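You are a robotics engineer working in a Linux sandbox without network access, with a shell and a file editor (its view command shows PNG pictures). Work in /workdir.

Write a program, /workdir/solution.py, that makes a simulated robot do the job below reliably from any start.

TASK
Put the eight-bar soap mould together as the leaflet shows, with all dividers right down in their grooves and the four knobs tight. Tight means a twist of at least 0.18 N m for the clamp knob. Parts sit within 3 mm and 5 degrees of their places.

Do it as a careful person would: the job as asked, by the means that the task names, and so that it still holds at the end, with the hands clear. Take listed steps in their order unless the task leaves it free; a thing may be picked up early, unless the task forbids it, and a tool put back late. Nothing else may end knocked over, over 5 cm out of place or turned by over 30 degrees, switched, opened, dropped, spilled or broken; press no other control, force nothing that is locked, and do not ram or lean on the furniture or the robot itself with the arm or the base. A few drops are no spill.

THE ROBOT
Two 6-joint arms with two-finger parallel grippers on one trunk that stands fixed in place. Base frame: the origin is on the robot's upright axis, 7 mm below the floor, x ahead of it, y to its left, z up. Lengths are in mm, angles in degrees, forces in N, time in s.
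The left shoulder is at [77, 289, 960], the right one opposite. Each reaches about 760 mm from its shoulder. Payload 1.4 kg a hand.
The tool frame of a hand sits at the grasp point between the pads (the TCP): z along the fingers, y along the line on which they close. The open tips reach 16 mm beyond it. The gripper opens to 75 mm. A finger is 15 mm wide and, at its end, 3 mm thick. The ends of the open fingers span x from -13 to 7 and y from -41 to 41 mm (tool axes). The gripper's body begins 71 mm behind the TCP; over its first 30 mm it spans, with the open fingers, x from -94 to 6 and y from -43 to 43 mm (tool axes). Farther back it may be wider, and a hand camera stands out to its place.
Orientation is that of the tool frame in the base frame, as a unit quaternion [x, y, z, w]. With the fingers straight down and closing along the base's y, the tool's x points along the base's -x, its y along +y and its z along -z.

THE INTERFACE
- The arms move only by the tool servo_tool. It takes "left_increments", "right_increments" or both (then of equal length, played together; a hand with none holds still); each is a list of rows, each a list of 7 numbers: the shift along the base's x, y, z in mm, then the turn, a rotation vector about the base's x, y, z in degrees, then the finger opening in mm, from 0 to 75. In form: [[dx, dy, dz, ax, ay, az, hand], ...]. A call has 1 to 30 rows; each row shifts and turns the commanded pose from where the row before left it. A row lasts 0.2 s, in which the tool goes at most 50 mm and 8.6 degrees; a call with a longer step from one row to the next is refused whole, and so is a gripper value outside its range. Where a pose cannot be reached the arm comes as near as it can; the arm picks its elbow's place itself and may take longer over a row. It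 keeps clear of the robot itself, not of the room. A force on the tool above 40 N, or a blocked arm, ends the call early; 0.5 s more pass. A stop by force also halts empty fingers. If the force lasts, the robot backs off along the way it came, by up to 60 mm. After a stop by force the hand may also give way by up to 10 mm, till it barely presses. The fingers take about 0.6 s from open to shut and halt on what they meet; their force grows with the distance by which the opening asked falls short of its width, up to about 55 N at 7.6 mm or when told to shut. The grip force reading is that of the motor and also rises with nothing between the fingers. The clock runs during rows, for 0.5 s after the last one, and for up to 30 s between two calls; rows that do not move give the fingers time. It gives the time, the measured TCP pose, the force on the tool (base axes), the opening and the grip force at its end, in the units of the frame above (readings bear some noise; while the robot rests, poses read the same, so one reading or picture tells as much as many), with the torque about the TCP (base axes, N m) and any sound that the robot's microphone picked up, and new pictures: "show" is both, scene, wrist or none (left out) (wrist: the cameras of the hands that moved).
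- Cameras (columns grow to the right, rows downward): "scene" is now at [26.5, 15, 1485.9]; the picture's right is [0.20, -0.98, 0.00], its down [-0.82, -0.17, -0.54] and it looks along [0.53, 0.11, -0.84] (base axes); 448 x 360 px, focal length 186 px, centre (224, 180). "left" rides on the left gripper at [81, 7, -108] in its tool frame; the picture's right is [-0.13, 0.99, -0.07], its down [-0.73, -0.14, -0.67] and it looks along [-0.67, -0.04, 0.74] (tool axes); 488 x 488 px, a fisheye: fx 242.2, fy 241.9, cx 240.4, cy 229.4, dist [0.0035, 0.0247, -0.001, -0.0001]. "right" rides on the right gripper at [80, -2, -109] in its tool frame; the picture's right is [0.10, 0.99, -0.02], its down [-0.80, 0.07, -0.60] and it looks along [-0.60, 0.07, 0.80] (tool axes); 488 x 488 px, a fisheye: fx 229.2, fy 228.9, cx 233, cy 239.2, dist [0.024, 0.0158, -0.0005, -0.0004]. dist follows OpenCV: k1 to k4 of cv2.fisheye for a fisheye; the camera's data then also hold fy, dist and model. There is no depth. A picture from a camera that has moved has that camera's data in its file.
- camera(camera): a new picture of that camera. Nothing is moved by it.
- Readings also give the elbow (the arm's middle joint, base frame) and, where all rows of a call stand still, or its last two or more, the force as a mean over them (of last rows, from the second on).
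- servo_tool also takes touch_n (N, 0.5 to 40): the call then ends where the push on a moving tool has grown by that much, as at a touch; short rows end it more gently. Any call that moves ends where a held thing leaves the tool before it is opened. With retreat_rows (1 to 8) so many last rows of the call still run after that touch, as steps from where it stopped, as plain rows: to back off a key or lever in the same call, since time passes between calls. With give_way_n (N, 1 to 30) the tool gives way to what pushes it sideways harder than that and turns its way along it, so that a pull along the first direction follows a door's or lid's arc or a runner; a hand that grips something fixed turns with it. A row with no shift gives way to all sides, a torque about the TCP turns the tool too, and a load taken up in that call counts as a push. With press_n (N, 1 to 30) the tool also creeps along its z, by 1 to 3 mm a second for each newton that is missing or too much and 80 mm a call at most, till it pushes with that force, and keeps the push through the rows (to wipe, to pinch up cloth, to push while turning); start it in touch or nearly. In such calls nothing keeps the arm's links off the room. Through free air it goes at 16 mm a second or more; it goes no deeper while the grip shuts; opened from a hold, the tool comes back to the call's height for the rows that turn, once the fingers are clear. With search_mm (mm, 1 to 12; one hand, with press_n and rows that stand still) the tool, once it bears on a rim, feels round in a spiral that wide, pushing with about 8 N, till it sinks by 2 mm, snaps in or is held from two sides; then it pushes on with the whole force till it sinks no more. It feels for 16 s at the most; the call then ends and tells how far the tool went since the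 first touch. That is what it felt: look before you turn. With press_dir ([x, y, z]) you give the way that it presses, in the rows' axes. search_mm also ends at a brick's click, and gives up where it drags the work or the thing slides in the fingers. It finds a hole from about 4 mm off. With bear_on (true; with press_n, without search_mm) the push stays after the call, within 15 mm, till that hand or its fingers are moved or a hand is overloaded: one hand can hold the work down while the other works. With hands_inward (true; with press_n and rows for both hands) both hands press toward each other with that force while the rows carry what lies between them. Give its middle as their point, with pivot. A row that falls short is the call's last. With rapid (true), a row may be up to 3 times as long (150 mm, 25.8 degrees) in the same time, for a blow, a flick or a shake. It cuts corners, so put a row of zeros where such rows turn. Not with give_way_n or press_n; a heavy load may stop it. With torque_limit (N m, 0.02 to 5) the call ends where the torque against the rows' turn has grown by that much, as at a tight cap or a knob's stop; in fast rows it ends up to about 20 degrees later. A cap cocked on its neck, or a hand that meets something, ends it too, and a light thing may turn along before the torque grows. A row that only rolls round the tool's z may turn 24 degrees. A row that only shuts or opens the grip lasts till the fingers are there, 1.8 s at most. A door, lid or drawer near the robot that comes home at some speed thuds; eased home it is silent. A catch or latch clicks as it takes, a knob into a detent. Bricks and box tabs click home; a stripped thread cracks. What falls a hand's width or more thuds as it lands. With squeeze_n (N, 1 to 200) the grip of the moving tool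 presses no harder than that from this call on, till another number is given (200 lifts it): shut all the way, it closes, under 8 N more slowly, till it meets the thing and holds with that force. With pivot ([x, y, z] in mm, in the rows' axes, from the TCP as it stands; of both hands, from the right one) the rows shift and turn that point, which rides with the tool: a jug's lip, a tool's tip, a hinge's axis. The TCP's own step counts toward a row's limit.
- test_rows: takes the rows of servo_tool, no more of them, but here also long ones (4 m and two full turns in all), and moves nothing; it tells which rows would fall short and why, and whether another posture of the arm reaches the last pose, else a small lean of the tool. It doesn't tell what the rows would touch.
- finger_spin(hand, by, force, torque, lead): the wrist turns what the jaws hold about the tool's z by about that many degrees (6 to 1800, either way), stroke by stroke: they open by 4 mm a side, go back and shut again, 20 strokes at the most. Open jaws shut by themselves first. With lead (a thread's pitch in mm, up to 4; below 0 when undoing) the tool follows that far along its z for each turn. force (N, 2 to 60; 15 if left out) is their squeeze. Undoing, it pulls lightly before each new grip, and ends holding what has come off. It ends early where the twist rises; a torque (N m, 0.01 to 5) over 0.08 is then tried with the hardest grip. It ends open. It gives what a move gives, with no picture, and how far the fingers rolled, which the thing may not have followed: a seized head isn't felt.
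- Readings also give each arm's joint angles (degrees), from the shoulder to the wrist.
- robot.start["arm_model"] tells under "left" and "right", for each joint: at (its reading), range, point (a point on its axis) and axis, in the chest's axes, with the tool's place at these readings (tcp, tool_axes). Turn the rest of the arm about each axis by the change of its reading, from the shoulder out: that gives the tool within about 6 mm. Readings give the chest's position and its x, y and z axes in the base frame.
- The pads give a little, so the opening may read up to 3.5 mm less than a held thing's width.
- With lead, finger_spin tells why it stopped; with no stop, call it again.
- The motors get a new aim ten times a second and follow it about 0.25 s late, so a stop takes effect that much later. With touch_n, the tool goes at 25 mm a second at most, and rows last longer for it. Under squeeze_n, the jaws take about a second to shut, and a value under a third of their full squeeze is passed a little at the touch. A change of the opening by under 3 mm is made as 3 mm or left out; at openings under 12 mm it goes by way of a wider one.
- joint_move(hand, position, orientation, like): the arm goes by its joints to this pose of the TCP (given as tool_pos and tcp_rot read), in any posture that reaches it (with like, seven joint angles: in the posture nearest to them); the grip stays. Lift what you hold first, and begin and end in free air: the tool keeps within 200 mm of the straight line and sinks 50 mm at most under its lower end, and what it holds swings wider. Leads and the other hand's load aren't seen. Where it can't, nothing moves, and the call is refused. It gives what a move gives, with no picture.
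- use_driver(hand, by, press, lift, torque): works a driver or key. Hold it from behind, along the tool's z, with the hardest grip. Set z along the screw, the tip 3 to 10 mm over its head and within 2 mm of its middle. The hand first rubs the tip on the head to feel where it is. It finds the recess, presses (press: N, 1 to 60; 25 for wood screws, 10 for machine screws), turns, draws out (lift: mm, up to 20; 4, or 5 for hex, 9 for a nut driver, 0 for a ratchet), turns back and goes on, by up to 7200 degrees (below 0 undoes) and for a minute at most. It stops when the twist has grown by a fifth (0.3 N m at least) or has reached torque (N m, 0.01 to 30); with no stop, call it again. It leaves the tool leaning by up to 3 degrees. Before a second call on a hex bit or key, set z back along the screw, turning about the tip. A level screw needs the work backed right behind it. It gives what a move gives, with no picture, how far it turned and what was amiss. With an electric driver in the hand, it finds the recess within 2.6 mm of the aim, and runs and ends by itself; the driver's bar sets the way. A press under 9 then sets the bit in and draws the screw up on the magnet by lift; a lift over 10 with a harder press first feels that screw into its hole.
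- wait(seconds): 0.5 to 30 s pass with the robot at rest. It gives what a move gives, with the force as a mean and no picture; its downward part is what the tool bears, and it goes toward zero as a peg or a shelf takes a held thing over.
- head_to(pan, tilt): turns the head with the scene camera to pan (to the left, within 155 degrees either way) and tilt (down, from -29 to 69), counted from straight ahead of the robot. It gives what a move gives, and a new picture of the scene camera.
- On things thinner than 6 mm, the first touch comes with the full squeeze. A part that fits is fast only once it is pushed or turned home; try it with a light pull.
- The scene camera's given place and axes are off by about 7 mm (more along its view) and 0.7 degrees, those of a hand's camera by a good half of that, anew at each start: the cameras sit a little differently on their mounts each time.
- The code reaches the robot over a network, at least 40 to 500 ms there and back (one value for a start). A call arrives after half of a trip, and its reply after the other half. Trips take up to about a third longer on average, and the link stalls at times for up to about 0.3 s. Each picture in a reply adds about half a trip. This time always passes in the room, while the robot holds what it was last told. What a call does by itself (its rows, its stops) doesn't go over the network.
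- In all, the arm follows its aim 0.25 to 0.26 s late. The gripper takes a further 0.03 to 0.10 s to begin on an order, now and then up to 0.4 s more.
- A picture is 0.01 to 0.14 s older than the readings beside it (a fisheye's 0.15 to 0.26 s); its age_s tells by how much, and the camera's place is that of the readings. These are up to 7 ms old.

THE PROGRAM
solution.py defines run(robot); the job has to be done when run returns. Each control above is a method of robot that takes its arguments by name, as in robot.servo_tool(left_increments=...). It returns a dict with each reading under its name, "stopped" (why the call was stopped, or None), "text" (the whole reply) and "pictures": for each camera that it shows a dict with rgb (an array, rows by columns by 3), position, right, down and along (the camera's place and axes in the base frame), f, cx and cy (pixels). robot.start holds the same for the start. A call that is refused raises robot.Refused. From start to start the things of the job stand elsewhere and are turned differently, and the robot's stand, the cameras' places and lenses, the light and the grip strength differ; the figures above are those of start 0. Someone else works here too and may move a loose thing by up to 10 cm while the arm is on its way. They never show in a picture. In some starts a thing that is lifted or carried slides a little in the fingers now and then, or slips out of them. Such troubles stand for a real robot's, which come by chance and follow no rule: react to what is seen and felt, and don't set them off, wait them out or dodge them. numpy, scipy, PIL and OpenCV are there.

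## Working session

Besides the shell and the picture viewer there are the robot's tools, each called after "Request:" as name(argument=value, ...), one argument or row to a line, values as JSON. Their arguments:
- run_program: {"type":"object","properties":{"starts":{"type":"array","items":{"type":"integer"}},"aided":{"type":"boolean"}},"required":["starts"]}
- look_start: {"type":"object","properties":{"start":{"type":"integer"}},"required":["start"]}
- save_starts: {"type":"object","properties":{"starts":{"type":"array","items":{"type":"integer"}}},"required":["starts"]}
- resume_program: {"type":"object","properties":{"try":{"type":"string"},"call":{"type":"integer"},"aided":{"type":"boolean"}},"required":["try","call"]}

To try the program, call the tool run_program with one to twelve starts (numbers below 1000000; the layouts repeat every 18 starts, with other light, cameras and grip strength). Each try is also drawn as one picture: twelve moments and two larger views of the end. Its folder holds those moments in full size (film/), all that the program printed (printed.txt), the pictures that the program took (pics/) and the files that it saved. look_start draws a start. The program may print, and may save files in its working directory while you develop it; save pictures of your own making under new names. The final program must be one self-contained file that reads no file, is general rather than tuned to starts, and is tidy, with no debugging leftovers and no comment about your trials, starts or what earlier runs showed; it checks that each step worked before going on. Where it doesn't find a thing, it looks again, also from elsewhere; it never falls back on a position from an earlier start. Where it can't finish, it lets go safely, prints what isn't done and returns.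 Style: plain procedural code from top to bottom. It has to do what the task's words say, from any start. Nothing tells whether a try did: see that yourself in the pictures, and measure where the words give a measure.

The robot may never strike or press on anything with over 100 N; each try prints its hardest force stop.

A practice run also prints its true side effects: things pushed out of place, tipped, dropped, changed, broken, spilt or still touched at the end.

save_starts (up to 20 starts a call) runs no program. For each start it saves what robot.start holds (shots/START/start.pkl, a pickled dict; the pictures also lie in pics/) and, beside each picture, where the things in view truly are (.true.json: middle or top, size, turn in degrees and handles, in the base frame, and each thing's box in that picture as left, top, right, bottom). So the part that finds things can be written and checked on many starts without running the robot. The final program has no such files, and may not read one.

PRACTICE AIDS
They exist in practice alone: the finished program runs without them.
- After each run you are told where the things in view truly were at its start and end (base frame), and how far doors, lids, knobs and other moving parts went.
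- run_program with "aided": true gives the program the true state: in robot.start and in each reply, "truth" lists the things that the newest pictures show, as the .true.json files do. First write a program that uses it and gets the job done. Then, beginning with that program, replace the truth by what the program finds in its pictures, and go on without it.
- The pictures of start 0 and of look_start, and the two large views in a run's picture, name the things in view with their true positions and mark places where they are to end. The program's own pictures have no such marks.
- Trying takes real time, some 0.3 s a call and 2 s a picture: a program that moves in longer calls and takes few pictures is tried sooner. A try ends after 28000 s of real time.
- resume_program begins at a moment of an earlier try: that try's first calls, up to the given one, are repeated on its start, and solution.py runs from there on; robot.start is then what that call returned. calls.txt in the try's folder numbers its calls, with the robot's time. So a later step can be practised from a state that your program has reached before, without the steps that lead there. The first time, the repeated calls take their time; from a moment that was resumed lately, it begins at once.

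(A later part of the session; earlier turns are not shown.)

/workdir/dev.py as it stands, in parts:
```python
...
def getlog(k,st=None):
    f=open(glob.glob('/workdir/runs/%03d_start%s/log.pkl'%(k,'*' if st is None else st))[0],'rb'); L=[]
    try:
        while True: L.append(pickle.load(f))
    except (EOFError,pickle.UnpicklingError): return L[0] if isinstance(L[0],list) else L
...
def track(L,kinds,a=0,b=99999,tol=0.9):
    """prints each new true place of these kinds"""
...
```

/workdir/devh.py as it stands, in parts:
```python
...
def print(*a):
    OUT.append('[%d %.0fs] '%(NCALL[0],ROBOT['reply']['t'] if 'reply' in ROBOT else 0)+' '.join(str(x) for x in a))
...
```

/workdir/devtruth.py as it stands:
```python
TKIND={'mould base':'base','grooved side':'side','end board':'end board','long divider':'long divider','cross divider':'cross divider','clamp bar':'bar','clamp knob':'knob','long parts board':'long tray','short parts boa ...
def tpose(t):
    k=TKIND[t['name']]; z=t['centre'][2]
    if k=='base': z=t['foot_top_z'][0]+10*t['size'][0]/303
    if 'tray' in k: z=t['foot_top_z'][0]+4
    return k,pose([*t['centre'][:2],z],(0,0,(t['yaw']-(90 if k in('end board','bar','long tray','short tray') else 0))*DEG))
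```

```bash
cd /workdir && cat l.sh; cat src/h_skills.py
```

```text
python lg.py "$@" | sed 's/check_seated/cs/g; s/seat_part/seat/g; s/[0-9]*\/[0-9]*s search_at 0.5; //g; s/\([0-9]*\)\/[0-9]*s /\1 /g; s/press_on/po/g; s/recheck_dividers/rd/g; s/Trouble: the/!/g'
# ---------------------------------------------------------------- taking and putting

BASE_MOVED = "the base is not where it was"
TIGHT = 0.32  # N m, as read with the wrist's friction in it


def hover(hand, T, height):
    """Travel to a pose that far over T, or as high over it as the arm gets."""
    q, room = reach(hand, np.array([raised(T, h) for h in np.linspace(height, 0, 10)]))
    if room.max() < 0:
        raise Trouble("the arm does not reach that far")
    travel(hand, q[np.argmax(room >= min(room.max(), 3 * DEG))])


def look_at_part(hand, name, doubt):
    """Look at a loose part that may be off by doubt."""
    kind = BODY[name]["kind"]
    loosen(name, np.multiply(doubt, [0.6, 1, 0.1, 0.5, 1, 5] if kind == "knob" else 1))
    if tilt(kind, place(name)) > 8 * DEG:
        loosen(name, np.multiply(doubt, [0, 0, 1, 4, 10 if kind == "knob" else 1, 0]))
    view = look(hand)
    if not shows(view, name):
        raise Trouble(f"the {kind} is not where it was")
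    return view


def look_at_base(hand, view=None):
    """Make sure of the base's place, in a new view or in the one just taken."""
    view = view or look(hand)
    if not shows(view, "base"):
        loosen("base", [6, 6, 0.3, 0.03, 0.03, 2])
        doubt_arm(hand, 6)
        if not shows(study(view), "base"):
            raise Trouble(BASE_MOVED)
    return view


def look_at_load(hand, slip=1.0, wider=()):
    """Look at the held part, which may have slid in the fingers by about slip mm and degrees, or by a wider doubt."""
    name, frame, ways = load_of(hand), tool(hand), np.array([1, 0.1, 1, 0.1, 1, 0.1])
    if BODY[name]["kind"] == "knob":  # a picture hardly tells its distance, so it shifts mostly across the view
        frame, ways[1:3] = frame @ spin(1, -33 * DEG), 0.3
        pin(name)
    loosen(name, slip * ways, frame)
    view = look(hand)
    for doubt in wider:
        share, cov = view["backing"].get(name, [0])[0], COV.copy()
        if share < 0.6:
            loosen(name, np.where(ways == 1, doubt, 4 * ways), frame)
            if not match(view, [name], name, max(share + 0.1, enough(name) + 0.08)):
                COV[:] = cov
    return view


def inspect_load(hand):
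    """Look at a held board from the side, with the other hand's camera. Tells whether it was made out."""
    name, other, seen = load_of(hand), OTHER[hand], False
    for attempt in range(3 * (BODY[name]["kind"] != "knob")):
        T = place(name)
        across = tool(hand)[:3, 1] * np.sign(tool(hand)[:3, 1] @ (ARM[other]["root"] - T[:3, 3]))
        toward = unit((ARM[other]["root"] - T[:3, 3]) * [1, 1, 0])
        loosen(name, [5, 0.3, 3, 0.5, 7 + 6 * attempt, 0.5], tool(hand))
        with contextlib.suppress(Trouble):
            seen = shows(look_from(other, T[:3, 3], 110 * across + 120 * toward + (130 + 40 * attempt) * UP), name)
        if seen:
            break
    park(other)
    return seen


def check_load(hand):
    """See how a part that has just been taken sits in the fingers."""
    name = load_of(hand)
    if not shows(look_at_load(hand, 1.5, (4, 12)), name) and not inspect_load(hand):
        put_away(hand)
        raise Trouble(f"the {name} does not sit in the fingers as it should")


def shut_on(hand, name):
    """Close the fingers on a part; it then lies square between them."""
    grip = inv(place(name)) @ tool(hand)
    width = float(grip_width(BODY[name]["kind"], grip))
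    close_gently(hand, width)
    if not max(width - 4.5, 1.0) < ARM[hand]["width"] < width + 2.5:
        raise Trouble(f"the fingers did not close on the {name}")
    ARM[hand]["held width"] = ARM[hand]["width"]
    attach(name, hand)
    skew = np.abs(grip[1:3, 1]).min() / DEG
    loosen(name, [1, 4, 0.7 + skew / 5, 4 + skew, 1.5, 4], tool(hand))
    square_up(hand, name)


def square_up(hand, name):
    """Learn that a held part lies flat against the pads."""
    T = inv(tool(hand)) @ place(name)
    turn = spin(2, np.arctan2(-T[1, 0], T[1, 1]) if BODY[name]["kind"] == "knob" else 0)
    T = T @ turn
    axis = np.argmax(np.abs(T[1, :3]))
    square = nudge(T, np.r_[0, -T[1, 3], 0, np.cross(T[:3, axis] * np.sign(T[1, axis]), (0, 1, 0))])
    doubt = np.array([np.inf] * 3 + [0.7] * 3)
    doubt[axis], doubt[3 + axis] = 0.7, np.inf
    set_place(name, place(name) @ turn, hand)
    assume(name, tool(hand) @ square, hand, doubt)
    set_place(name, place(name) @ inv(turn), hand)


def take(name, hand, grip):
    """Pick a part up."""
    kind = BODY[name]["kind"]
    BODY[name]["suspect"] = True
    park(OTHER[hand])
    ARM[hand]["opening"] = 75.0
    hover(hand, place(name) @ grip, 75)
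    check_way_round(look_at_part(hand, name, [5, 3, 2, 1.5, 0.5, 1.5]), name)
    T, width = place(name) @ grip, float(grip_width(kind, grip))
    slacks = np.array([8.0, 6, 5, 4, 3, 2])
    room = finger_room(np.tile(shift(z=5) @ T, (6, 1, 1)), width + 2 * slacks, solids([name]))
    ARM[hand]["opening"] = width + 2 * slacks[np.argmax(np.minimum(room, slacks))]
    corners = apply(place(name), lattice((-1, 1), (-1, 1), (-1, 1)) * half_size(name)) - T[:3, 3]
    above = min((corners @ (raised(T, 1) - T)[:3, 3]).max() + 28, 45)
    glide(hand, raised(T, above))
    look_at_part(hand, name, [1, 1, 0.3, 0.3, 0.1, 0.5])
    T = place(name) @ grip
    trim(hand, raised(T, above - 2), 1.5)
    glide(hand, T, 5)
    if trim(hand, T, 1.2, tries=1) > 5:
        raise Trouble(f"the fingers did not get round the {name}")
    if np.ptp(corners[:, 2]) < 8:
        q = np.repeat(postures(hand, [shift(z=-1) @ T]), 6, 0)
        tremble(hand, q, np.linspace(1.5, 0.5, 6), bend_for(hand, q, -2 * UP))
    elif tool(hand)[2, 3] - T[2, 3] > 0.2 * np.ptp(corners[:, 2]):
        ease_to(hand, shift(z=-1) @ T)
    shut_on(hand, name)
    on_mould = np.all(np.abs(apply(inv(place("base")), [T[:3, 3]])[0, :2]) < half_size("base")[:2])
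    if not on_mould:
        ARM[hand]["free spot"] = T[:2, 3]
    lift(hand, 80 if on_mould else 60, 8)
    check_load(hand)
    BODY[name]["suspect"] = False


def check_way_round(view, name):
    kind = BODY[name]["kind"]
    T, margin = right_way_round([view], kind, place(name), list(layout([name, *FURNISHINGS]).values()))
    if margin > 1.2 and T[:3, 2] @ place(name)[:3, 2] < 0:
        set_place(name, T, BODY[name]["parent"])
        raise Trouble(f"the {kind} is the other way round")


def tool_for(hand, name, T):
    """The tool pose that brings a held part to T."""
    return T @ inv(place(name)) @ tool(hand)


def let_go(hand, name, parent):
    relax(hand)
    attach(name, parent)
    set_fingers(hand, max(ARM[hand]["width"] + 10, 13))
    loosen(name, [1.5, 1.5, 2, 2, 1, 1])
    jostle()
    lift(hand, 55)
    set_fingers(hand, 75)


def rest(hand, name, spot):
    """Stand a part down on the mould for a new grip."""
    on_base = inv(place("base")) @ spot
    hover(hand, tool_for(hand, name, spot), 95)
    look_at_base(hand, look_at_load(hand, 2, (5, 12)))
    glide(hand, tool_for(hand, name, shift(z=10) @ place("base") @ on_base))
    glide(hand, tool_for(hand, name, shift(z=-2.5) @ place("base") @ on_base), 3, free=False)
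    let_go(hand, name, None)
    look(hand)


def put_away(hand):
    """Lay the load down where this hand last took something, or else by the tray on its side."""
    name, tray = load_of(hand), place(FURNISHINGS[HANDS.index(hand)])[:2, 3]
    attitude = levelled(BODY[name]["kind"], place(name))
    attitude[:3, 3] = 0, 0, np.abs(attitude[2, :3]) @ half_size(name)
    moves, (middles, radii) = lattice((0, -40, 40), (0, -40, 40), range(-180, 180, 15)), thing_balls(name)
    out = tray - ARM[hand]["root"][:2]
    T = hand_pose((*(tray - 50 * unit(out)), bench() + 50), np.arctan2(out[1], out[0]), 15 * DEG)
    for x, y in (tray, ARM[hand].get("free spot", tray)):
        spots = np.array([pose((x + dx, y + dy, levels()[1] + 1), (0, 0, a * DEG)) @ attitude for dx, dy, a in moves])
        room = clearance(apply(shift(z=8) @ spots, middles), radii, solids([name]), 8.0)
        cost = access(hand, name, spots, (inv(place(name)) @ tool(hand))[None], 50)[:, 0] - room + norm(moves) / 40
        if cost.min() < np.inf:
            T = tool_for(hand, name, spots[cost.argmin()])
    park(OTHER[hand])
    hover(hand, T, 70)
    glide(hand, T, 6, free=False)
    let_go(hand, name, None)
    lose(name)


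def hand_over(hand, name, spot, grip):
    """Pass a part to the other hand."""
    taker = OTHER[hand]
    travel(hand, postures(hand, [tool_for(hand, name, spot)])[0])
    look_at_load(hand, 2, (5, 12))
    ARM[taker]["opening"] = 75.0
    travel(taker, postures(taker, [place(name) @ grip @ shift(z=-45)])[0])
    look(taker)
    ARM[taker]["opening"] = min(float(grip_width(BODY[name]["kind"], grip)) + 18, 75)
    glide(taker, place(name) @ grip, 6)
    trim(taker, place(name) @ grip, 1.5, tries=2)
    if norm(gap(tool(taker), place(name) @ grip)[:3]) > 8:
        raise Trouble("the hands did not meet")
    shut_on(taker, name)
    set_fingers(hand, ARM[hand]["width"] + 18)
    glide(hand, tool(hand) @ shift(z=-45), 8)
    park(hand)
    check_load(taker)


def stud_grip(hand, tip, move):
    """The best tool pose for holding a stud while the base makes that move, and its cost."""
    out = tip - ARM[hand]["root"]
    angles = lattice(np.arange(-40, 41, 20) * DEG, np.arange(0, 41, 8) * DEG, [0])
    poses = np.array([hand_pose(tip - 14 * UP, np.arctan2(out[1], out[0]) / 2 + yaw, lean) for yaw, lean, _ in angles])
    cost = strain(hand, poses, 50) + strain(hand, move @ poses, 50) + np.sum(angles ** 2, 1)
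    cost[ball_gap(*arm_balls(hand, reach(hand, poses)[0], 30), *arm_balls(OTHER[hand])) < 25] = np.inf
    return poses[cost.argmin()], cost.min()


def draw_base(goal):
    """Slide the base to goal by its two nearest studs, one in each hand."""
    move = goal @ inv(place("base"))
    tips = apply(place("base"), STUDS * scale())
    near = sorted(np.argsort(tips[:, 0])[:2], key=lambda i: -tips[i, 1])
    holds, leads = {}, {}
    for hand in HANDS:
        park(hand)
    for hand, i in zip(HANDS, near):
        T, cost = stud_grip(hand, tips[i], move)
        if np.isfinite(cost):
            on_base = inv(place("base")) @ T
            ARM[hand]["opening"] = 30.0
            hover(hand, T, 50)
            look_at_base(hand)
            glide(hand, place("base") @ on_base, 8)
            trim(hand, place("base") @ on_base, 2.0, tries=1)
            set_fingers(hand, 0)
            set_fingers(hand, 0)
            if ARM[hand]["width"] < 2:
                raise Trouble("the fingers did not close on a stud")
            holds[hand] = inv(place("base")) @ tool(hand)
            leads[hand] = bend_for(hand, joints(hand), 2.5 * unit(gap(T, move @ T)[:3]))
    start = place("base")
    step = gap(start, move @ start)
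    for share in [*eased((norm(step[:3]) + 150 * norm(step[3:])) / 9), *np.ones(12)]:
        for hand, hold in holds.items():
            q = postures(hand, [nudge(start, step * share) @ hold])[0]
            follow(hand, [(joints(hand) + q) / 2, q], leads[hand])
            leads[hand] = np.clip(leads[hand] + 0.7 * (q - joints(hand)), -10 * DEG, 10 * DEG)
        if all(norm((tool(hand) - move @ start @ hold)[:2, 3]) < 2.5 for hand, hold in holds.items()):
            break
    for hand, hold in holds.items():
        relax(hand)
        set_fingers(hand, 30)
    set_place("base", move @ start, None)
    loosen("base", [10, 10, 0.3, 0.03, 0.03, 4])
    for hand in holds:
        lift(hand, 50)
        park(hand)
    find_base_again()


# ---------------------------------------------------------------- seating parts

def line_up(hand, name, goal, within):
    """Bring a held part to goal(), by the pictures."""
    ends = half_size(name) * [(-1, 0, -1), (1, 0, -1)]
    for attempt in range(5):
        ease_to(hand, tool_for(hand, name, goal()))
        if attempt in (0, 3):
            look_at_base(hand, look_at_load(hand, 0.4))
        if norm((apply(place(name), ends) - apply(goal(), ends)) * [1, 1, 0.2]).max() < within + 0.3 * attempt:
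            break


def feel_down(hand, name, T, top, bottom, size, force=0.0, rows=29):
    """Lower a held part from top to bottom mm over T, trembling and circling by up to size mm; look at a board."""
    k = np.arange(1, rows + 1)
    swell = size * np.minimum(k / (0.7 * rows), 1) * np.minimum((rows - k) / 3, 1)
    phase = k * 0.55 + RNG.uniform(0, 2 * np.pi)
    twist = np.sin(k * 0.95) * 0.6 / max(half_size(name)[0], 80)
    steps = np.c_[0.7 * np.sin(phase), np.cos(phase), 0 * k, 0 * k, 0 * k, twist] * swell[:, None]
    grip = inv(place(name)) @ tool(hand)
    path = postures(hand, [shift(z=z) @ T @ pose(step[:3], step[3:]) @ grip
                           for z, step in zip(np.linspace(top, bottom, rows), steps)])
    push = bend_for(hand, path, -force * UP) * np.interp(k, (0, rows / 2, rows - 2, rows), (0, 1, 1, 0))[:, None]
    tremble(hand, path, 1.3 * np.minimum((rows + 1 - k) / 4, 1), push)
    jostle()
    if BODY[name]["kind"] != "knob":
        doubt_arm(hand, 2)
        look_at_load(hand, 1 + force / 10, (4, 10))


def home_pose(name, seat):
    """A part's pose in a seat, the same way round as it is now."""
    goals = seat_pose(seat) @ twins(BODY[name]["kind"])
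    return goals[np.einsum("nij,ij->n", goals[:, :3, :3], place(name)[:3, :3]).argmax()]


def misfit(name, seat):
    """How far each end of a part is from its seat on the base: sideways, and upward."""
    goal, T = home_pose(name, seat), place(name)
    ends = half_size(name) * [(-1, 0, 0), (1, 0, 0)] * (BODY[name]["kind"] != "knob")
    miss = apply(T, ends) - apply(goal, ends)
    return norm(miss[:, :2]) + 100 * (np.sum(goal[:3, :3] * T[:3, :3]) < 2.9), miss[:, 2]


def confine(name):
    """Learn that a part in its grooves or on its studs can be off in height alone."""
    if has_entered(name, BODY[name]["seat"]):
        doubt = [0.6, 0.6, np.inf, 1, np.inf, np.inf if "knob" in name else 0.4]
        assume(name, home_pose(name, BODY[name]["seat"]), "base", doubt)


def has_entered(name, seat):
    """Whether a part is on its studs or in its grooves with both ends."""
    kind, (aside, heights) = BODY[name]["kind"], misfit(name, seat)
    depths = ENTRY[kind] * scale() - heights
    return aside.max() < (7.5 if kind == "knob" else 4.5) and depths.min() > 3 and depths.mean() > 4.5


def wriggle_in(hand, name, T):
    """Feel a board into its seat from T, at the seat's mouth. Tells whether it has entered."""
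    seat, entry = BODY[name]["seat"], ENTRY[BODY[name]["kind"]] * scale()
    on_base = inv(place("base")) @ T
    for top, size, force in ((3, 2.0, 0), (-5, 3.5, 2), (-6, 1.5, 6)):
        if force < 5 or misfit(name, seat)[1].max() < entry - 1:
            feel_down(hand, name, place("base") @ on_base, top, -9, size, force)
        if has_entered(name, seat):
            return True
    return False


def push_home(hand, name, over):
    """Slide a held board down to over(0), its pose in its seat. Tells whether both its ends are indeed in."""
    kind, seat = BODY[name]["kind"], BODY[name]["seat"]
    entry = ENTRY[kind] * scale()
    feel_down(hand, name, over(0), entry - 8, -3, 0.5, 8 if "divider" in kind else 3, rows=int(9 + entry / 4))
    if misfit(name, seat)[1].mean() > 0.27 * entry:
        inspect_load(hand)
        if not has_entered(name, seat):
            return False
    for force in (8, 14, 20):
        heights = misfit(name, seat)[1]
        if heights.mean() < 2.0 or np.ptp(heights) > 8:
            break
        feel_down(hand, name, over(0), heights.mean(), -1, 0.7, force, rows=14)
    return True


def bear_on_tip(hand, name, T):
    """Set a held knob on its stud's tip at T, circle there under a light push, then push straight down."""
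    k = np.arange(29)
    radii, phases = np.interp(k, (11, 21, 27), (0, 4.5, 0)), 0.7 * k + RNG.uniform(0, 2 * np.pi)
    steps = np.c_[radii * np.cos(phases), radii * np.sin(phases), np.interp(k, (4, 8), (6, 0))]
    path = postures(hand, [tool_for(hand, name, pose(step) @ T) for step in steps])
    push = bend_for(hand, path, -UP)
    softness = (tool(hand, path[-1]) - tool(hand, path[-1] + push[-1]))[2, 3]
    push *= np.interp(k, (8, 13), (0, np.clip(12 / softness, 2.6, 6)))[:, None]
    tremble(hand, path, np.interp(k, (0, 8, 25, 28), (1.6, 1.3, 1.3, 0.4)), push)
    miss = (place(name) - T)[:3, 3]
    if miss[2] > -6:
        feel_down(hand, name, shift(*miss[:2]) @ T, -6, -12, 1.5, rows=16)


def is_on_stud(hand, name):
    """Whether a held knob has sunk and stands a light tug, as one beside its stud does not."""
    seat, before = BODY[name]["seat"], place(name)
    aside, heights = misfit(name, seat)
    if aside.max() > 10 or heights.max() > ENTRY["knob"] * scale() - 4.5:
        return False
    path, away = np.tile(joints(hand), (8, 1)), unit((before - seat_pose(seat))[:3, 3] * [1, 1, 0])
    tremble(hand, path, np.linspace(1.5, 0.6, 8), bend_for(hand, path, 1.7 * away))
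    if (place(name) - before)[:3, 3] @ away > 4:
        return False
    set_place(name, pose((seat_pose(seat) - before)[:3, 3] * [0.8, 0.8, 0]) @ place(name), hand)
    return True


def dab_on(hand, name, T, spacing):
    """Try a knob at T and at spots that far apart round it, till it sinks onto its stud. Tells whether it has."""
    ahead = unit(np.cross(tool(hand)[:3, 1], UP))
    T = pose(tool(hand)[:3, 2] * [-2, -2, 0]) @ T  # a leaning hand slides on as it lands
    for along, across in ((0, 0), (-1, 0), (-0.4, 0.9), (-0.4, -0.9), (1, 0), (-2, 0)):
        bear_on_tip(hand, name, pose(spacing * (along * ahead + across * np.cross(UP, ahead))) @ T)
        if is_on_stud(hand, name):
            return True
    return False


def start_thread(hand, name):
    """Give a knob that has sunk onto its stud a first turn, as far as the hand gets with it."""
    middle, turns = place(name)[:3, 3], np.arange(1, 19) * -8 * DEG
    poses = pose(middle - 2 * UP) @ spin(2, turns) @ pose(-middle) @ tool(hand)
    room = finger_room(shift(z=7) @ poses, np.full(len(poses), 42.0), solids([name]))
    count = np.cumprod((room > 1) & np.isfinite(strain(hand, poses, 30))).sum()
    if count:
        follow(hand, postures(hand, poses[:count]))


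def seat_part(hand, name, spot):
    """Put a held part onto its studs or into its grooves, and push it home."""
    kind = BODY[name]["kind"]
    on_base, entry = inv(place("base")) @ spot, ENTRY[kind] * scale()
    seat = BODY[name]["seat"] = min(SEATS[kind], key=lambda other: norm((seat_pose(other) - spot)[:3, 3]))

    def over(height):
        return shift(z=height) @ place("base") @ on_base

    park(OTHER[hand])
    hover(hand, tool_for(hand, name, over(entry + 12)), 35)
    jostle()
    look_at_base(hand, look_at_load(hand, 2, (5, 12)))
    for attempt, spacing in enumerate((3.0, 4.2, 2.0, 3.6)):
        glide(hand, tool_for(hand, name, over(entry + 8)), 8)
        if attempt == 2:
            inspect_load(hand)
        elif attempt:
            look_at_load(hand, 3, (6, 12))
        line_up(hand, name, lambda: over(entry + 6), 1.3)
        if kind == "knob":
            entered = dab_on(hand, name, over(entry), spacing)
        else:
            entered = wriggle_in(hand, name, over(entry)) and push_home(hand, name, over)
        if entered:
            break
    else:
        BODY[name]["failures"] = BODY[name].get("failures", 0) + 1
        raise Trouble(f"the {kind} did not go in")
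    if kind == "knob":
        start_thread(hand, name)
    let_go(hand, name, "base")


def knob_height(hand, name, expected):
    """How high a knob on its stud is over its seat, as far as a new picture tells; else as high as expected."""
    seat = BODY[name]["seat"]
    set_place(name, shift(z=expected) @ seat_pose(seat), "base")
    assume(name, place(name), "base", [0.3, 0.3, 0.3, 0.5, 0.5, np.inf])
    loosen(name, [0.3, 0.3, 2.5, 0.5, 0.5, 20])
    jostle(2.0)
    return misfit(name, seat)[1].mean() if shows(look_at_base(hand), name) else expected


def measure_seated(hand, name, closely):
    """Look at a part on the base; gives the height of each end over its seat."""
    seat = BODY[name]["seat"]
    for attempt in range(int(closely), 4):
        if attempt > 1:
            set_place(name, seat_pose(seat), "base")
        if attempt:
            hand = nearer_hand(place(name)[:3, 3] + (0, 80 * SIGN[hand], 0))
            park(OTHER[hand])
            loosen(name, [1, 0.7, 2 * attempt ** 2, 1, attempt, 20 if "knob" in name else 0.4])
        confine(name)
        view = look_from(hand, place(name)[:3, 3], RNG.normal(size=3) * 30 + (-90, 0, 190)) if attempt else None
        if shows(look_at_base(hand, view), name) and has_entered(name, seat):
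            return misfit(name, seat)[1]
    lose(name)
    raise Trouble(f"the {name} is not in its seat")


def press_on(name, end, force):
    """Press a seated part down with shut fingers, toward its end -1 or 1 or in between."""
    T = place(name)
    spot = T[:3, 3] + T[:3, 0] * end * 0.66 * half_size(name)[0] + half_size(name)[2] * UP
    angles = lattice(np.arange(0, 360, 15) * DEG, np.arange(0, 41, 8) * DEG, [0])
    poses = np.array([hand_pose(spot, heading(T) + yaw, lean) @ shift(-min(1 + 20 * lean, 4), 0, -16)
                      for yaw, lean, _ in angles])
    cost = np.array([strain(hand, poses, 45) for hand in HANDS]) + 4 * angles[:, 1] ** 2 + np.cos(angles[:, 0]) ** 2
    cost[:, finger_room(shift(z=4) @ poses, np.zeros(len(poses)), solids([name])) < 2] = np.inf
    if np.isinf(cost.min()):
        raise Trouble(f"no hand can press the {name} down")
    i, j = np.unravel_index(cost.argmin(), cost.shape)
    hand, on_part = HANDS[i], inv(T) @ poses[j]
    park(OTHER[hand])
    ARM[hand]["opening"] = 0.0
    hover(hand, poses[j], 35)
    look_at_base(hand)
    T = place(name) @ on_part
    glide(hand, shift(z=7) @ T, 8)
    trim(hand, shift(z=5) @ T, 1.3)
    path = postures(hand, [shift(z=z) @ T for z in np.linspace(3, -3, 16)])
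    push = bend_for(hand, path, -force * UP) * np.linspace(-0.4, 1.2, 16).clip(0, 1)[:, None]
    tremble(hand, path, np.linspace(1.3, 0.6, 16), push)
    relax(hand)
    lift(hand, 50)
    set_fingers(hand, 75)
    loosen(name, [0.7, 0.5, 2 + 0.5 * misfit(name, BODY[name]["seat"])[1].max(), 0.5, 2, 0.3])
    jostle()
    return hand


def check_seated(name):
    """See that a part is right down in its seat, and press it there if it is not."""
    hand = min(HANDS, key=lambda other: norm((tool(other) - place(name))[:3, 3]))
    slack = 1.2 if "divider" in name else 2.0
    heights = measure_seated(hand, name, norm((tool(hand) - place(name))[:3, 3]) > 220)
    if slack < heights.max() < 2.5:
        heights = measure_seated(hand, name, True)
    for force in (12, 18, 24, 30, 30):
        if heights.max() < slack:
            break
        rocks = "cross" in name and np.ptp(heights) < 8  # it then turns on the long divider like a seesaw
        hand = press_on(name, np.clip((heights[1] - heights[0]) / 2, -1, 1) * (0.25 if rocks else 1), force)
        before, heights = heights, measure_seated(hand, name, False)
        if before.sum() - heights.sum() < 1:
            slack = min(slack + 0.7, 3)
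            if heights.max() > slack:
                heights = measure_seated(hand, name, True)
    if heights.max() > 3:
        raise Trouble(f"the {name} does not go down")
    if "divider" not in name:
        level = shift(z=-heights.mean()) @ levelled(BODY[name]["kind"], place(name))
        assume(name, level, "base", [np.inf, np.inf, 0.2, np.inf, 0.1, np.inf])


# ---------------------------------------------------------------- the knobs

def best_stroke(name, seat):
    """The hand and lean with which a knob can be turned farthest in one grip, and the headings from and to."""
    yaws, leans = np.arange(-300, 301, 6) * DEG, np.arange(0, 41, 5) * DEG
    best = (0.0,)
    for lean in leans:
        poses = np.array([knob_grip(seat, 3, yaw, lean) for yaw in yaws])
        clear = finger_room(shift(z=4) @ poses, np.full(len(yaws), 44.0), solids([name])) > 3
        for hand in HANDS:
            runs = ndimage.label(clear & (reach(hand, poses)[1] > 5 * DEG))[0]
            for run in ndimage.find_objects(runs):
                span = yaws[run]
                best = max(best, (np.ptp(span) * (1 - 0.6 * lean), hand, lean, span[-1], span[0]))
    if best[0] < 20 * DEG:
        raise Trouble("no hand can turn the knob")
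    return best[1:]


def knob_grip(seat, height, yaw, lean):
    """The tool pose for gripping a knob that is height mm over its seat."""
    tips = 16 * np.cos(lean) + 6 * np.sin(lean)
    point = seat_pose(seat)[:3, 3] + (height - 4.5 * scale() + tips) * UP
    return hand_pose(point, yaw, lean) @ shift(2 + 6 * np.sin(lean))


def tighten(name):
    """Screw a knob down, stroke by stroke, till it holds against the twist that makes it tight."""
    seat, wide = BODY[name]["seat"], 32 * scale() + 12
    hand, lean, first, last = best_stroke(name, seat)
    middle = (first + last) / 2

    def yaw():
        T = tool(hand)
        return middle + (np.arctan2(-T[0, 1], T[1, 1]) - middle + np.pi) % (2 * np.pi) - np.pi

    def turn(start, end, speed, **options):
        yaws = start + (end - start) * eased(abs(end - start) / (speed * DEG))
        return follow(hand, postures(hand, [knob_grip(seat, height, a, lean) for a in yaws]), rapid=True, **options)

    def grip_at(angle, check):
        set_fingers(hand, wide)
        turn(yaw(), angle, 20)
        if check:
            loosen(name, [0.5, 0.5, 1.5, 1, 1, 20])
            jostle()
            look_at_base(hand)
        trim(hand, knob_grip(seat, height, angle, lean), 2.5, tries=1)
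        set_fingers(hand, 0, squeeze_n=20)
        if ARM[hand]["width"] > 32 * scale():
            set_fingers(hand, 0)
        if not 24 * scale() < ARM[hand]["width"] < 33 * scale():
            BODY[name]["suspect"] = True
            raise Trouble("the fingers did not close on the knob")

    def holds_twist():
        if yaw() - last < 0.25 * (first - last):
            grip_at(middle + 0.2 * (first - last), True)
        set_fingers(hand, 0, squeeze_n=200)
        steps = np.arange(yaw(), last, -10 * DEG)[:7]
        for count, (start, end) in enumerate(zip(steps, steps[1:])):
            turn(start, end, 6)
            twist = ROBOT["reply"][f"{hand}_wrist_torque"][2]
            if twist >= TIGHT or (count and twist < 0.12):
                return twist >= TIGHT
        return False

    if BODY[name].pop("suspect", False):
        measure_seated(hand, name, True)
    park(OTHER[hand])
    ARM[hand]["opening"] = 75.0
    hover(hand, knob_grip(seat, 5, middle, lean), 35)
    height = np.clip(knob_height(hand, name, np.clip(misfit(name, seat)[1].mean(), 0, 5)) - 1, 0, 5)
    set_fingers(hand, wide)
    glide(hand, knob_grip(seat, height, middle, lean), 8)
    for stroke in range(int(12 * 2 * np.pi / (first - last))):
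        grip_at(first, stroke % 4 == 0)
        free = turn(yaw(), last, 16, torque_limit=0.22)
        height = max(height - (first - yaw()) / (2 * np.pi), 0)
        if not free and holds_twist():
            break
    else:
        BODY[name]["suspect"] = True
        raise Trouble("the knob does not come tight")
    relax(hand)
    set_fingers(hand, wide, squeeze_n=200)
    lift(hand, 45)
    set_fingers(hand, 75)
    if knob_height(hand, name, 0) > 3.5:
        raise Trouble("the knob is not down on the bar")
```

```bash
cd /workdir && ./l.sh 020 70 | cut -c1-3800; echo; echo ----; ./l.sh 020 63 | cut -c1-3500
```

```text
; 0 survey; 4 learn_arm r; 11 learn_arm l; 18 search_at 0.1; 26 search_at 0.1; 35 draw_base; 93 find_base_again; 97 take S1 l; 106 seat l S1; 125 cs S1; 128 take S2 l; 137 rest l S2; 147 take S2 r; 158 seat r S2; 176 cs S2; 177 take E2 l; 187 seat l E2; 204 cs E2; 205 take E1 r !!#216 10 (r hand): the held thing l the tool']; 216 ! E1 slipped out of the fingers; 219 search_for end board; 227 take E1 r; 237 seat r E1; 260 cs E1; 261 take L l; 271 seat l L; 303 inspect_load l; 307 inspect_load l; 324 cs L; 329 po L -1.0 12.0; 340 ! base is not where it was; 344 find_base_again; 348 cs L; 355 ! L is not in its seat; 357 search_for L; 365 take L l; 376 seat l L; 396 cs L; 399 po L 1.0 12.0; 410 take X2 r; 420 seat r X2; 434 cs X2; 435 po X2 0.2 12.0; 447 take X3 r; 456 seat r X3; 472 cs X3; 475 take X1 l; 478 ! Xis not where it was; 480 search_for cross divider; 505 take X1 r; 516 seat r X1; 534 cs X1; 535 po X1 0.2 12.0; 548 take B1 l; 558 seat l B1; 571 cs B1; 572 take B2 l; 584 rest l B2; 593 take B2 r; 604 seat r B2; 618 ! arm does not reach that far; 622 rest r B2; 631 take B2 r; 641 seat r B2; 652 ! arm does not reach that far; 656 rest r B2; 665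 take B2 r; 676 seat r B2; 685 ! arm does not reach that far; 689 rest r B2; 698 take B2 r; 708 seat r B2; 727 ! arm does not reach that far; 731 rest r B2; 740 take B2 r; 750 rest r B2; 759 take B2 r; 769 seat r B2; 783 ! arm does not reach that far; 787 rest r B2; 796 take B2 r; 807 seat r B2; 821 ! arm does not reach that far; 825 rest r B2; 834 take B2 r; 845 seat r B2; 873 inspect_load r; 885 ! arm does not reach that far; 889 rest r B2; 898 take B2 r; 908 seat r B2; 931 ! arm does not reach that far; 935 rest r B2; 944 take B2 r; 955 seat r B2; 966 ! arm does not reach that far; 970 rest r B2; 979 take B2 r; 988 seat r B2; 996 ! arm does not reach that far; 1000 rest r B2; 1009 take B2 r; 1020 seat r B2; 1031 ! arm does not reach that far; 1035 rest r B2; 1044 take B2 r; 1054 seat r B2; 1063 ! arm does not reach that far; 1067 rest r B2; 1076 take B2 r; 1086 seat r B2; 1096 ! arm does not reach that far; 1100 Giving up: a Bcould not be put in; 1101 put_away r; 1110 Not done: 1 x bar; 1110 Not done: 4 x knob; 1110 real 3898 cpu 262

----
; 0 survey; 4 learn_arm r; 12 learn_arm l; 19 search_at 0.1; 27 search_at 0.1; 36 draw_base; 96 find_base_again; 100 take S2 l; 110 seat l S2; 123 cs S2; 124 take S1 l; 133 seat l S1; 150 cs S1; 151 take E2 l; 163 seat l E2; 179 cs E2; 180 take E1 r; 190 rest r E1; 200 take E1 l; 211 seat l E1; 224 cs E1; 227 take L l; 237 seat l L; 259 cs L; 260 take X1 r; 271 seat r X1; 285 cs X1; 289 po X1 -0.1 12.0; 298 take X2 r; 308 seat r X2; 325 cs X2; 329 take X3 r; 342 seat r X3; 356 inspect_load r; 367 ! base is not where it was; 371 find_base_again; 385 ! base is not to be seen; 388 seat r X3; 391 ! base is not where it was; 394 find_base_again; 399 seat r X3; 419 cs X3; 420 po X3 -0.2 12.0; 430 take B1 l; 439 seat l B1; 452 cs B1; 453 take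 B2 l; 463 rest l B2; 472 take B2 r; 475 ! Bis not where it was; 477 search_for bar; 534 !re is no way to get a Bto its seat; 536 search_for bar; 632 take B2 l; 636 ! Bis not where it was; 640 search_for bar; 744 !re is no way to get a Bto its seat; 746 search_for bar; 763 take B2 r; 765 ! Bis not where it was; 767 search_for bar; 799 !re is no way to get a Bto its seat; 801 search_for bar; 825 !re is no way to get a Bto its seat; 827 search_for bar; 851 !re is no way to get a Bto its seat; 853 search_for bar; 877 !re is no way to get a Bto its seat; 879 search_for bar; 903 !re is no way to get a Bto its seat; 905 search_for bar; 929 !re is no way to get a Bto its seat; 931 search_for bar; 955 !re is no way to get a Bto its seat; 957 search_for bar; 1038 take B2 r; 1050 rest r B2; 1061 take B2 r; 1063 ! Bis not where it was; 1065 Giving up: a Bcould not be put in; 1068 Not done: 1 x bar; 1068 Not done: 4 x knob; 1068 real 3287 cpu 584
```

View /workdir/runs/020_start70/film.png

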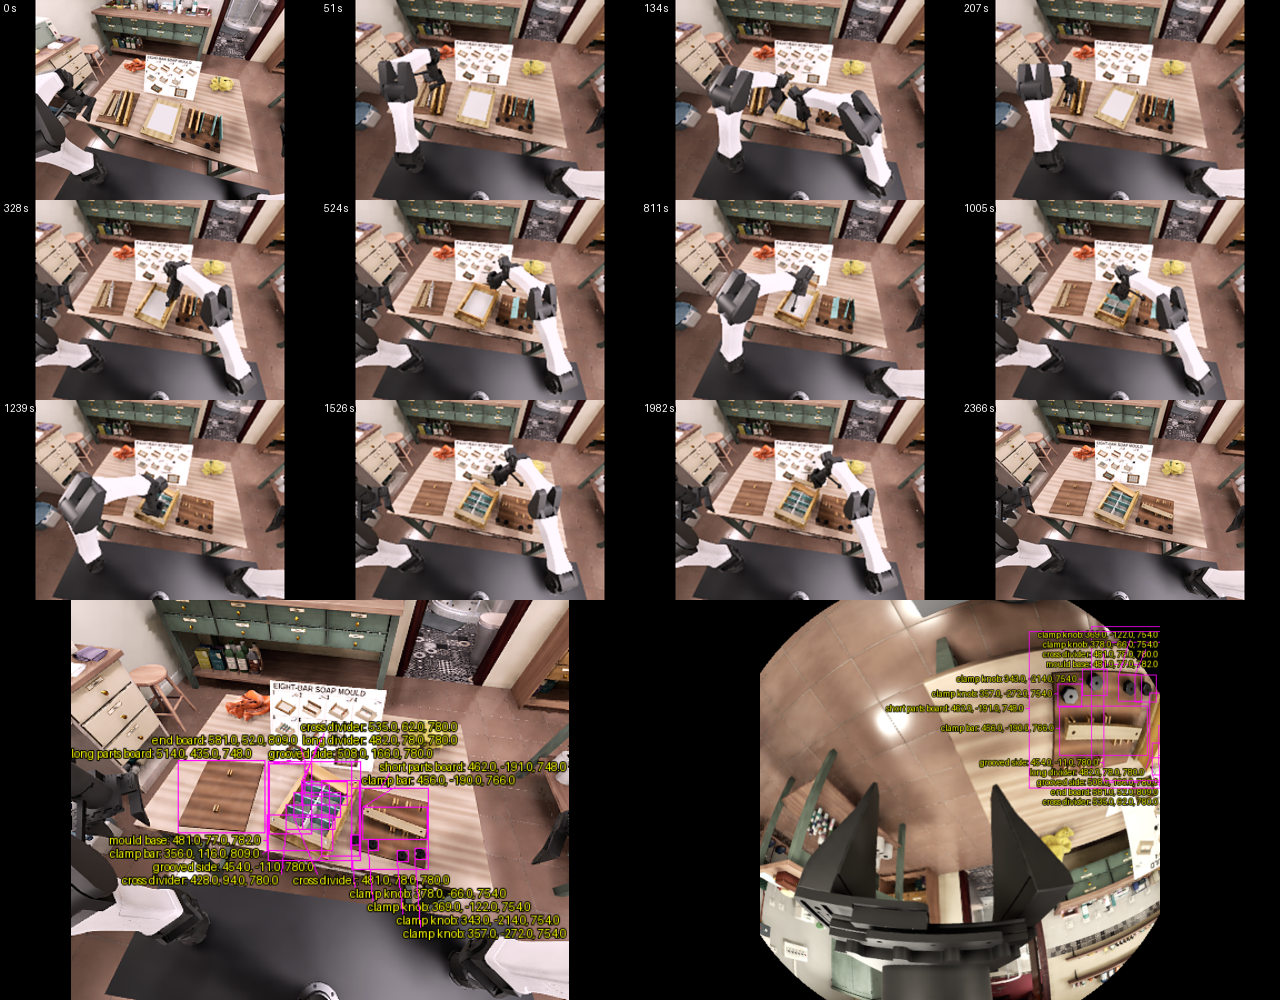

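```bash
cd /workdir && grep -n "^def " dev.py && sed -n '/^def events/,/^def /p' dev.py | head -60 && sed -n '/^def track/,/^def /p' dev.py | head -40; cat t_db.py
```

```text
9:def draw(view,k=1.6,things=None,crop=330):
18:def reset():
21:def getlog(k,st=None):
26:def restore(b):
29:def moves(L):
44:def scat(sets,lim,w=330,title='',ylim=None):
50:def relook(L,i,learn=True):
53:def raw(L,i): return L[i][2]['pictures'][L[i][1].get('camera','scene')]['rgb']
54:def sub(f,a,b,n=1):
57:def alltruth(L,upto=40):
63:def replay(L):
74:def track(L,kinds,a=0,b=99999,tol=0.9):
85:def basetruth(L,i):
89:def onbase(L,a,b,kinds=None,every=False):
105:def state_at(L,i):
112:def events(k,st,word):
115:def nearest(e,kind,p):
118:def cams(L,a=0,b=99999): return [k for k in range(a,min(b,len(L))) if L[k][0]=='camera']
119:def trace(L,a,b,kind,step=1):
def events(k,st,word):
    import re
    return [(int(m[1]),m[2]) for m in (re.match(r'\[(\d+) \d+s\] %s ?(.*)'%word,l) for l in open('/workdir/runs/%03d_start%d/out.txt'%(k,st))) if m]
def nearest(e,kind,p):
def track(L,kinds,a=0,b=99999,tol=0.9):
    """prints each new true place of these kinds"""
    seen=[]
    for i,e in enumerate(L):
        if e[0] not in('camera','start'): continue
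        for t in e[2].get('truth',[]):
            k=TKIND.get(t['name'])
            if k in kinds and not any(o['name']==t['name'] and norm(np.r_[np.subtract(o['centre'],t['centre'])*(.4,.4,1),np.subtract(o['foot_top_z'],t['foot_top_z'])*.5])<tol for o in seen):
                seen.append(t)
                if a<=i<=b: print('#%d'%i,k[:5],np.round(t['centre'],1),t['foot_top_z'],int(t['yaw']),end='; ')
    print()
def basetruth(L,i):
from dev import *
k=int(sys.argv[1])
for st in map(int,sys.argv[2:]):
    L=getlog(k,st); ends=[i for i,_ in events(k,st,'find_base_again')]
    for i,_ in events(k,st,'draw_base')[:3]:
        state_at(L,i); g=better_stand(); e=min([j for j in ends if j>i]+[i+45]); u=[1,1,1,DEG,DEG,DEG]
        W=[min(L[j][2][h+'_grip_width'] for j in range(i,e) if L[j][0]=='servo_tool') for h in HANDS]
        print(st,i,'at',place('base')[:2,3],int(heading(place('base'))/DEG),'want',(gap(place('base'),g)/u)[[0,1,5]] if g is not None else None,'got',(gap(basetruth(L,i)[0],basetruth(L,e+3)[0])/u)[[0,1,5]],'widths',W,'sc %.2f'%scale())
```

```bash
cd /workdir && python t_db.py 20 70 63; python -c "
from dev import *
L=getlog(20,70)
track(L,['base'],tol=1.5); track(L,['end board']); track(L,['long divider'],tol=2)
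L=getlog(20,63)
print()
track(L,['base'],tol=1.5); track(L,['cross divider'],a=300,b=700,tol=2); track(L,['bar'],b=800,tol=2)
"
```

```text
70 35 at [478.71  74.5 ] 172 want [ -7. -30.  -4.] got [  5.  -6. -10.] widths [5.7, 5.7] sc 1.02
63 36 at [459.32 127.53] 3 want [-21.  30.   4.] got [-22.  20.   1.] widths [5.5, 5.5] sc 1.01
#0 base [477.  84. 782.] [736.0, 827.0] 173; #95 base [481.  78. 782.] [736.0, 827.0] 163; 
#0 end b [ 505. -109.  768.] [744.0, 791.0] 82; #0 end b [ 499. -153.  768.] [744.0, 791.0] 82; #187 end b [ 501. -108.  822.] [797.0, 847.0] 81; #190 end b [371. 111. 871.] [847.0, 895.0] -17; #193 end b [371. 113. 830.] [806.0, 854.0] -17; #196 end b [370. 110. 824.] [799.0, 848.0] -17; #198 end b [371. 113. 814.] [790.0, 838.0] -17; #200 end b [370. 112. 780.] [757.0, 803.0] -17; #221 end b [ 486. -151.  768.] [744.0, 791.0] 83; #237 end b [ 482. -149.  825.] [801.0, 850.0] 84; #240 end b [589.  42. 870.] [843.0, 897.0] 163; #243 end b [590.  41. 828.] [803.0, 853.0] 163; #246 end b [591.  43. 817.] [794.0, 841.0] 163; #248 end b [591.  44. 816.] [789.0, 842.0] 163; #250 end b [592.  42. 781.] [757.0, 805.0] 163; #254 end b [591.  42. 780.] [757.0, 803.0] 163; #288 end b [591.  44. 783.] [759.0, 806.0] 163; #290 end b [592.  44. 793.] [769.0, 816.0] 163; #309 end b [589.  44. 820.] [795.0, 844.0] 163; #312 end b [591.  43. 827.] [803.0, 852.0] 162; #316 end b [599.  40. 827.] [802.0, 851.0] 158; #318 end b [370. 112. 781.] [757.0, 806.0] -17; #318 end b [598.  40. 826.] [801.0, 851.0] 155; #320 end b [597.  41. 824.] [796.0, 851.0] 154; #376 end b [590.  45. 894.] [865.0, 923.0] 156; #378 end b [588.  45. 891.] [867.0, 915.0] 147; #381 end b [588.  45. 847.] [823.0, 872.0] 147; #385 end b [591.  40. 854.] [830.0, 879.0] 147; #388 end b [593.  43. 842.]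 [818.0, 866.0] 147; #390 end b [577.  55. 809.] [801.0, 817.0] 112; #410 end b [577.  55. 808.] [801.0, 816.0] 74; #522 end b [576.  55. 809.] [791.0, 827.0] 73; #524 end b [577.  55. 809.] [795.0, 823.0] 73; #526 end b [578.  54. 810.] [790.0, 829.0] 73; #530 end b [578.  54. 810.] [788.0, 831.0] 73; #535 end b [581.  52. 809.] [787.0, 831.0] 73; #593 end b [581.  52. 809.] [789.0, 830.0] 73; 
#0 long  [514. 434. 767.] [744.0, 790.0] -168; #271 long  [515. 434. 824.] [800.0, 848.0] -167; #274 long  [484.  75. 850.] [827.0, 873.0] 163; #277 long  [478.  77. 817.] [783.0, 850.0] 163; #284 long  [479.  79. 813.] [777.0, 849.0] 163; #286 long  [480.  78. 811.] [774.0, 849.0] 163; #290 long  [479.  79. 823.] [786.0, 860.0] 163; #299 long  [479.  77. 810.] [770.0, 851.0] 163; #301 long  [478.  78. 807.] [765.0, 849.0] 162; #303 long  [479.  78. 802.] [757.0, 848.0] 163; #309 long  [474.  79. 827.] [796.0, 858.0] 163; #312 long  [476.  79. 829.] [804.0, 854.0] 162; #316 long  [484.  76. 824.] [801.0, 848.0] 163; #318 long  [483.  77. 818.] [790.0, 847.0] 163; #320 long  [488.  76. 789.] [757.0, 822.0] 163; #340 long  [483.  58. 788.] [757.0, 820.0] 173; #376 long  [476.  62. 862.] [833.0, 890.0] 173; #378 long  [476.  81. 868.] [842.0, 894.0] 163; #381 long  [476.  81. 825.] [798.0, 852.0] 163; #388 long  [481.  78. 817.] [793.0, 841.0] 163; #390 long  [481.  79. 781.] [757.0, 806.0] 163; #410 long  [481.  79. 780.] [757.0, 802.0] 163; 

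#0 base [458. 121. 787.] [742.0, 831.0] -178; #98 base [436. 142. 787.] [742.0, 831.0] -177; #375 base [474.  16. 787.] [742.0, 831.0] 168; 
#308 cross [ 540. -252.  832.] [810.0, 855.0] -170; #312 cross [439. 146. 868.] [846.0, 891.0] -87; #315 cross [435. 141. 836.] [813.0, 859.0] -87; #317 cross [436. 142. 825.] [803.0, 848.0] -87; #319 cross [436. 141. 819.] [796.0, 842.0] -87; #321 cross [436. 141. 785.] [763.0, 808.0] -87; #342 cross [ 533. -225.  834.] [812.0, 856.0] -172; #345 cross [488. 144. 854.] [832.0, 877.0] -87; #348 cross [491. 141. 836.] [814.0, 859.0] -87; #352 cross [490. 147. 829.] [806.0, 853.0] -87; #356 cross [491. 149. 817.] [781.0, 853.0] -87; #356 cross [436. 142. 788.] [764.0, 812.0] -87; #361 cross [382. 138. 789.] [765.0, 813.0] -87; #361 cross [436. 140. 793.] [770.0, 815.0] -87; #367 cross [381. 139. 795.] [765.0, 825.0] -87; #367 cross [488. 146. 836.] [812.0, 860.0] -87; #367 cross [435. 141. 799.] [770.0, 829.0] -87; #375 cross [ 335. -407.  907.] [855.0, 960.0] 138; #375 cross [ 278. -498.  952.] [896.0, 1007.0] 149; #375 cross [ 305. -453.  913.] [861.0, 965.0] 138; #391 cross [412.   4. 840.] [807.0, 873.0] -83; #391 cross [521.  -3. 868.] [843.0, 893.0] -103; #391 cross [466.   2. 839.] [808.0, 870.0] -93; #397 cross [ 492. -149.  789.] [766.0, 811.0] -167; #397 cross [ 283. -499.  956.] [902.0, 1010.0] 149; #397 cross [ 516. -197.  789.] [766.0, 811.0] -161; #402 cross [527.   6. 874.] [848.0, 901.0] -102; #405 cross [526.   0. 832.] [806.0, 859.0] -103; #409 cross [528.   5. 822.] [797.0, 848.0] -102; #411 cross [527.   4. 791.] [766.0, 815.0] -102; #413 cross [528.   5. 788.] [764.0, 812.0] -102; #415 cross [528.   4. 785.] [763.0, 807.0] -102; 
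#0 bar [424. 528. 756.] [750.0, 761.0] 83; #0 bar [441. 456. 756.] [750.0, 761.0] 94; #439 bar [439. 456. 812.] [806.0, 818.0] 93; #441 bar [346.  41. 883.] [877.0, 889.0] -12; #444 bar [348.  42. 842.] [836.0, 848.0] -12; #446 bar [348.  42. 827.] [822.0, 833.0] -12; #448 bar [348.  42. 813.] [808.0, 819.0] -12; #463 bar [425. 528. 812.] [807.0, 818.0] 82; #465 bar [425.  60. 907.] [901.0, 913.0] -22; #472 bar [425.  62. 799.] [762.0, 835.0] -22; 
```

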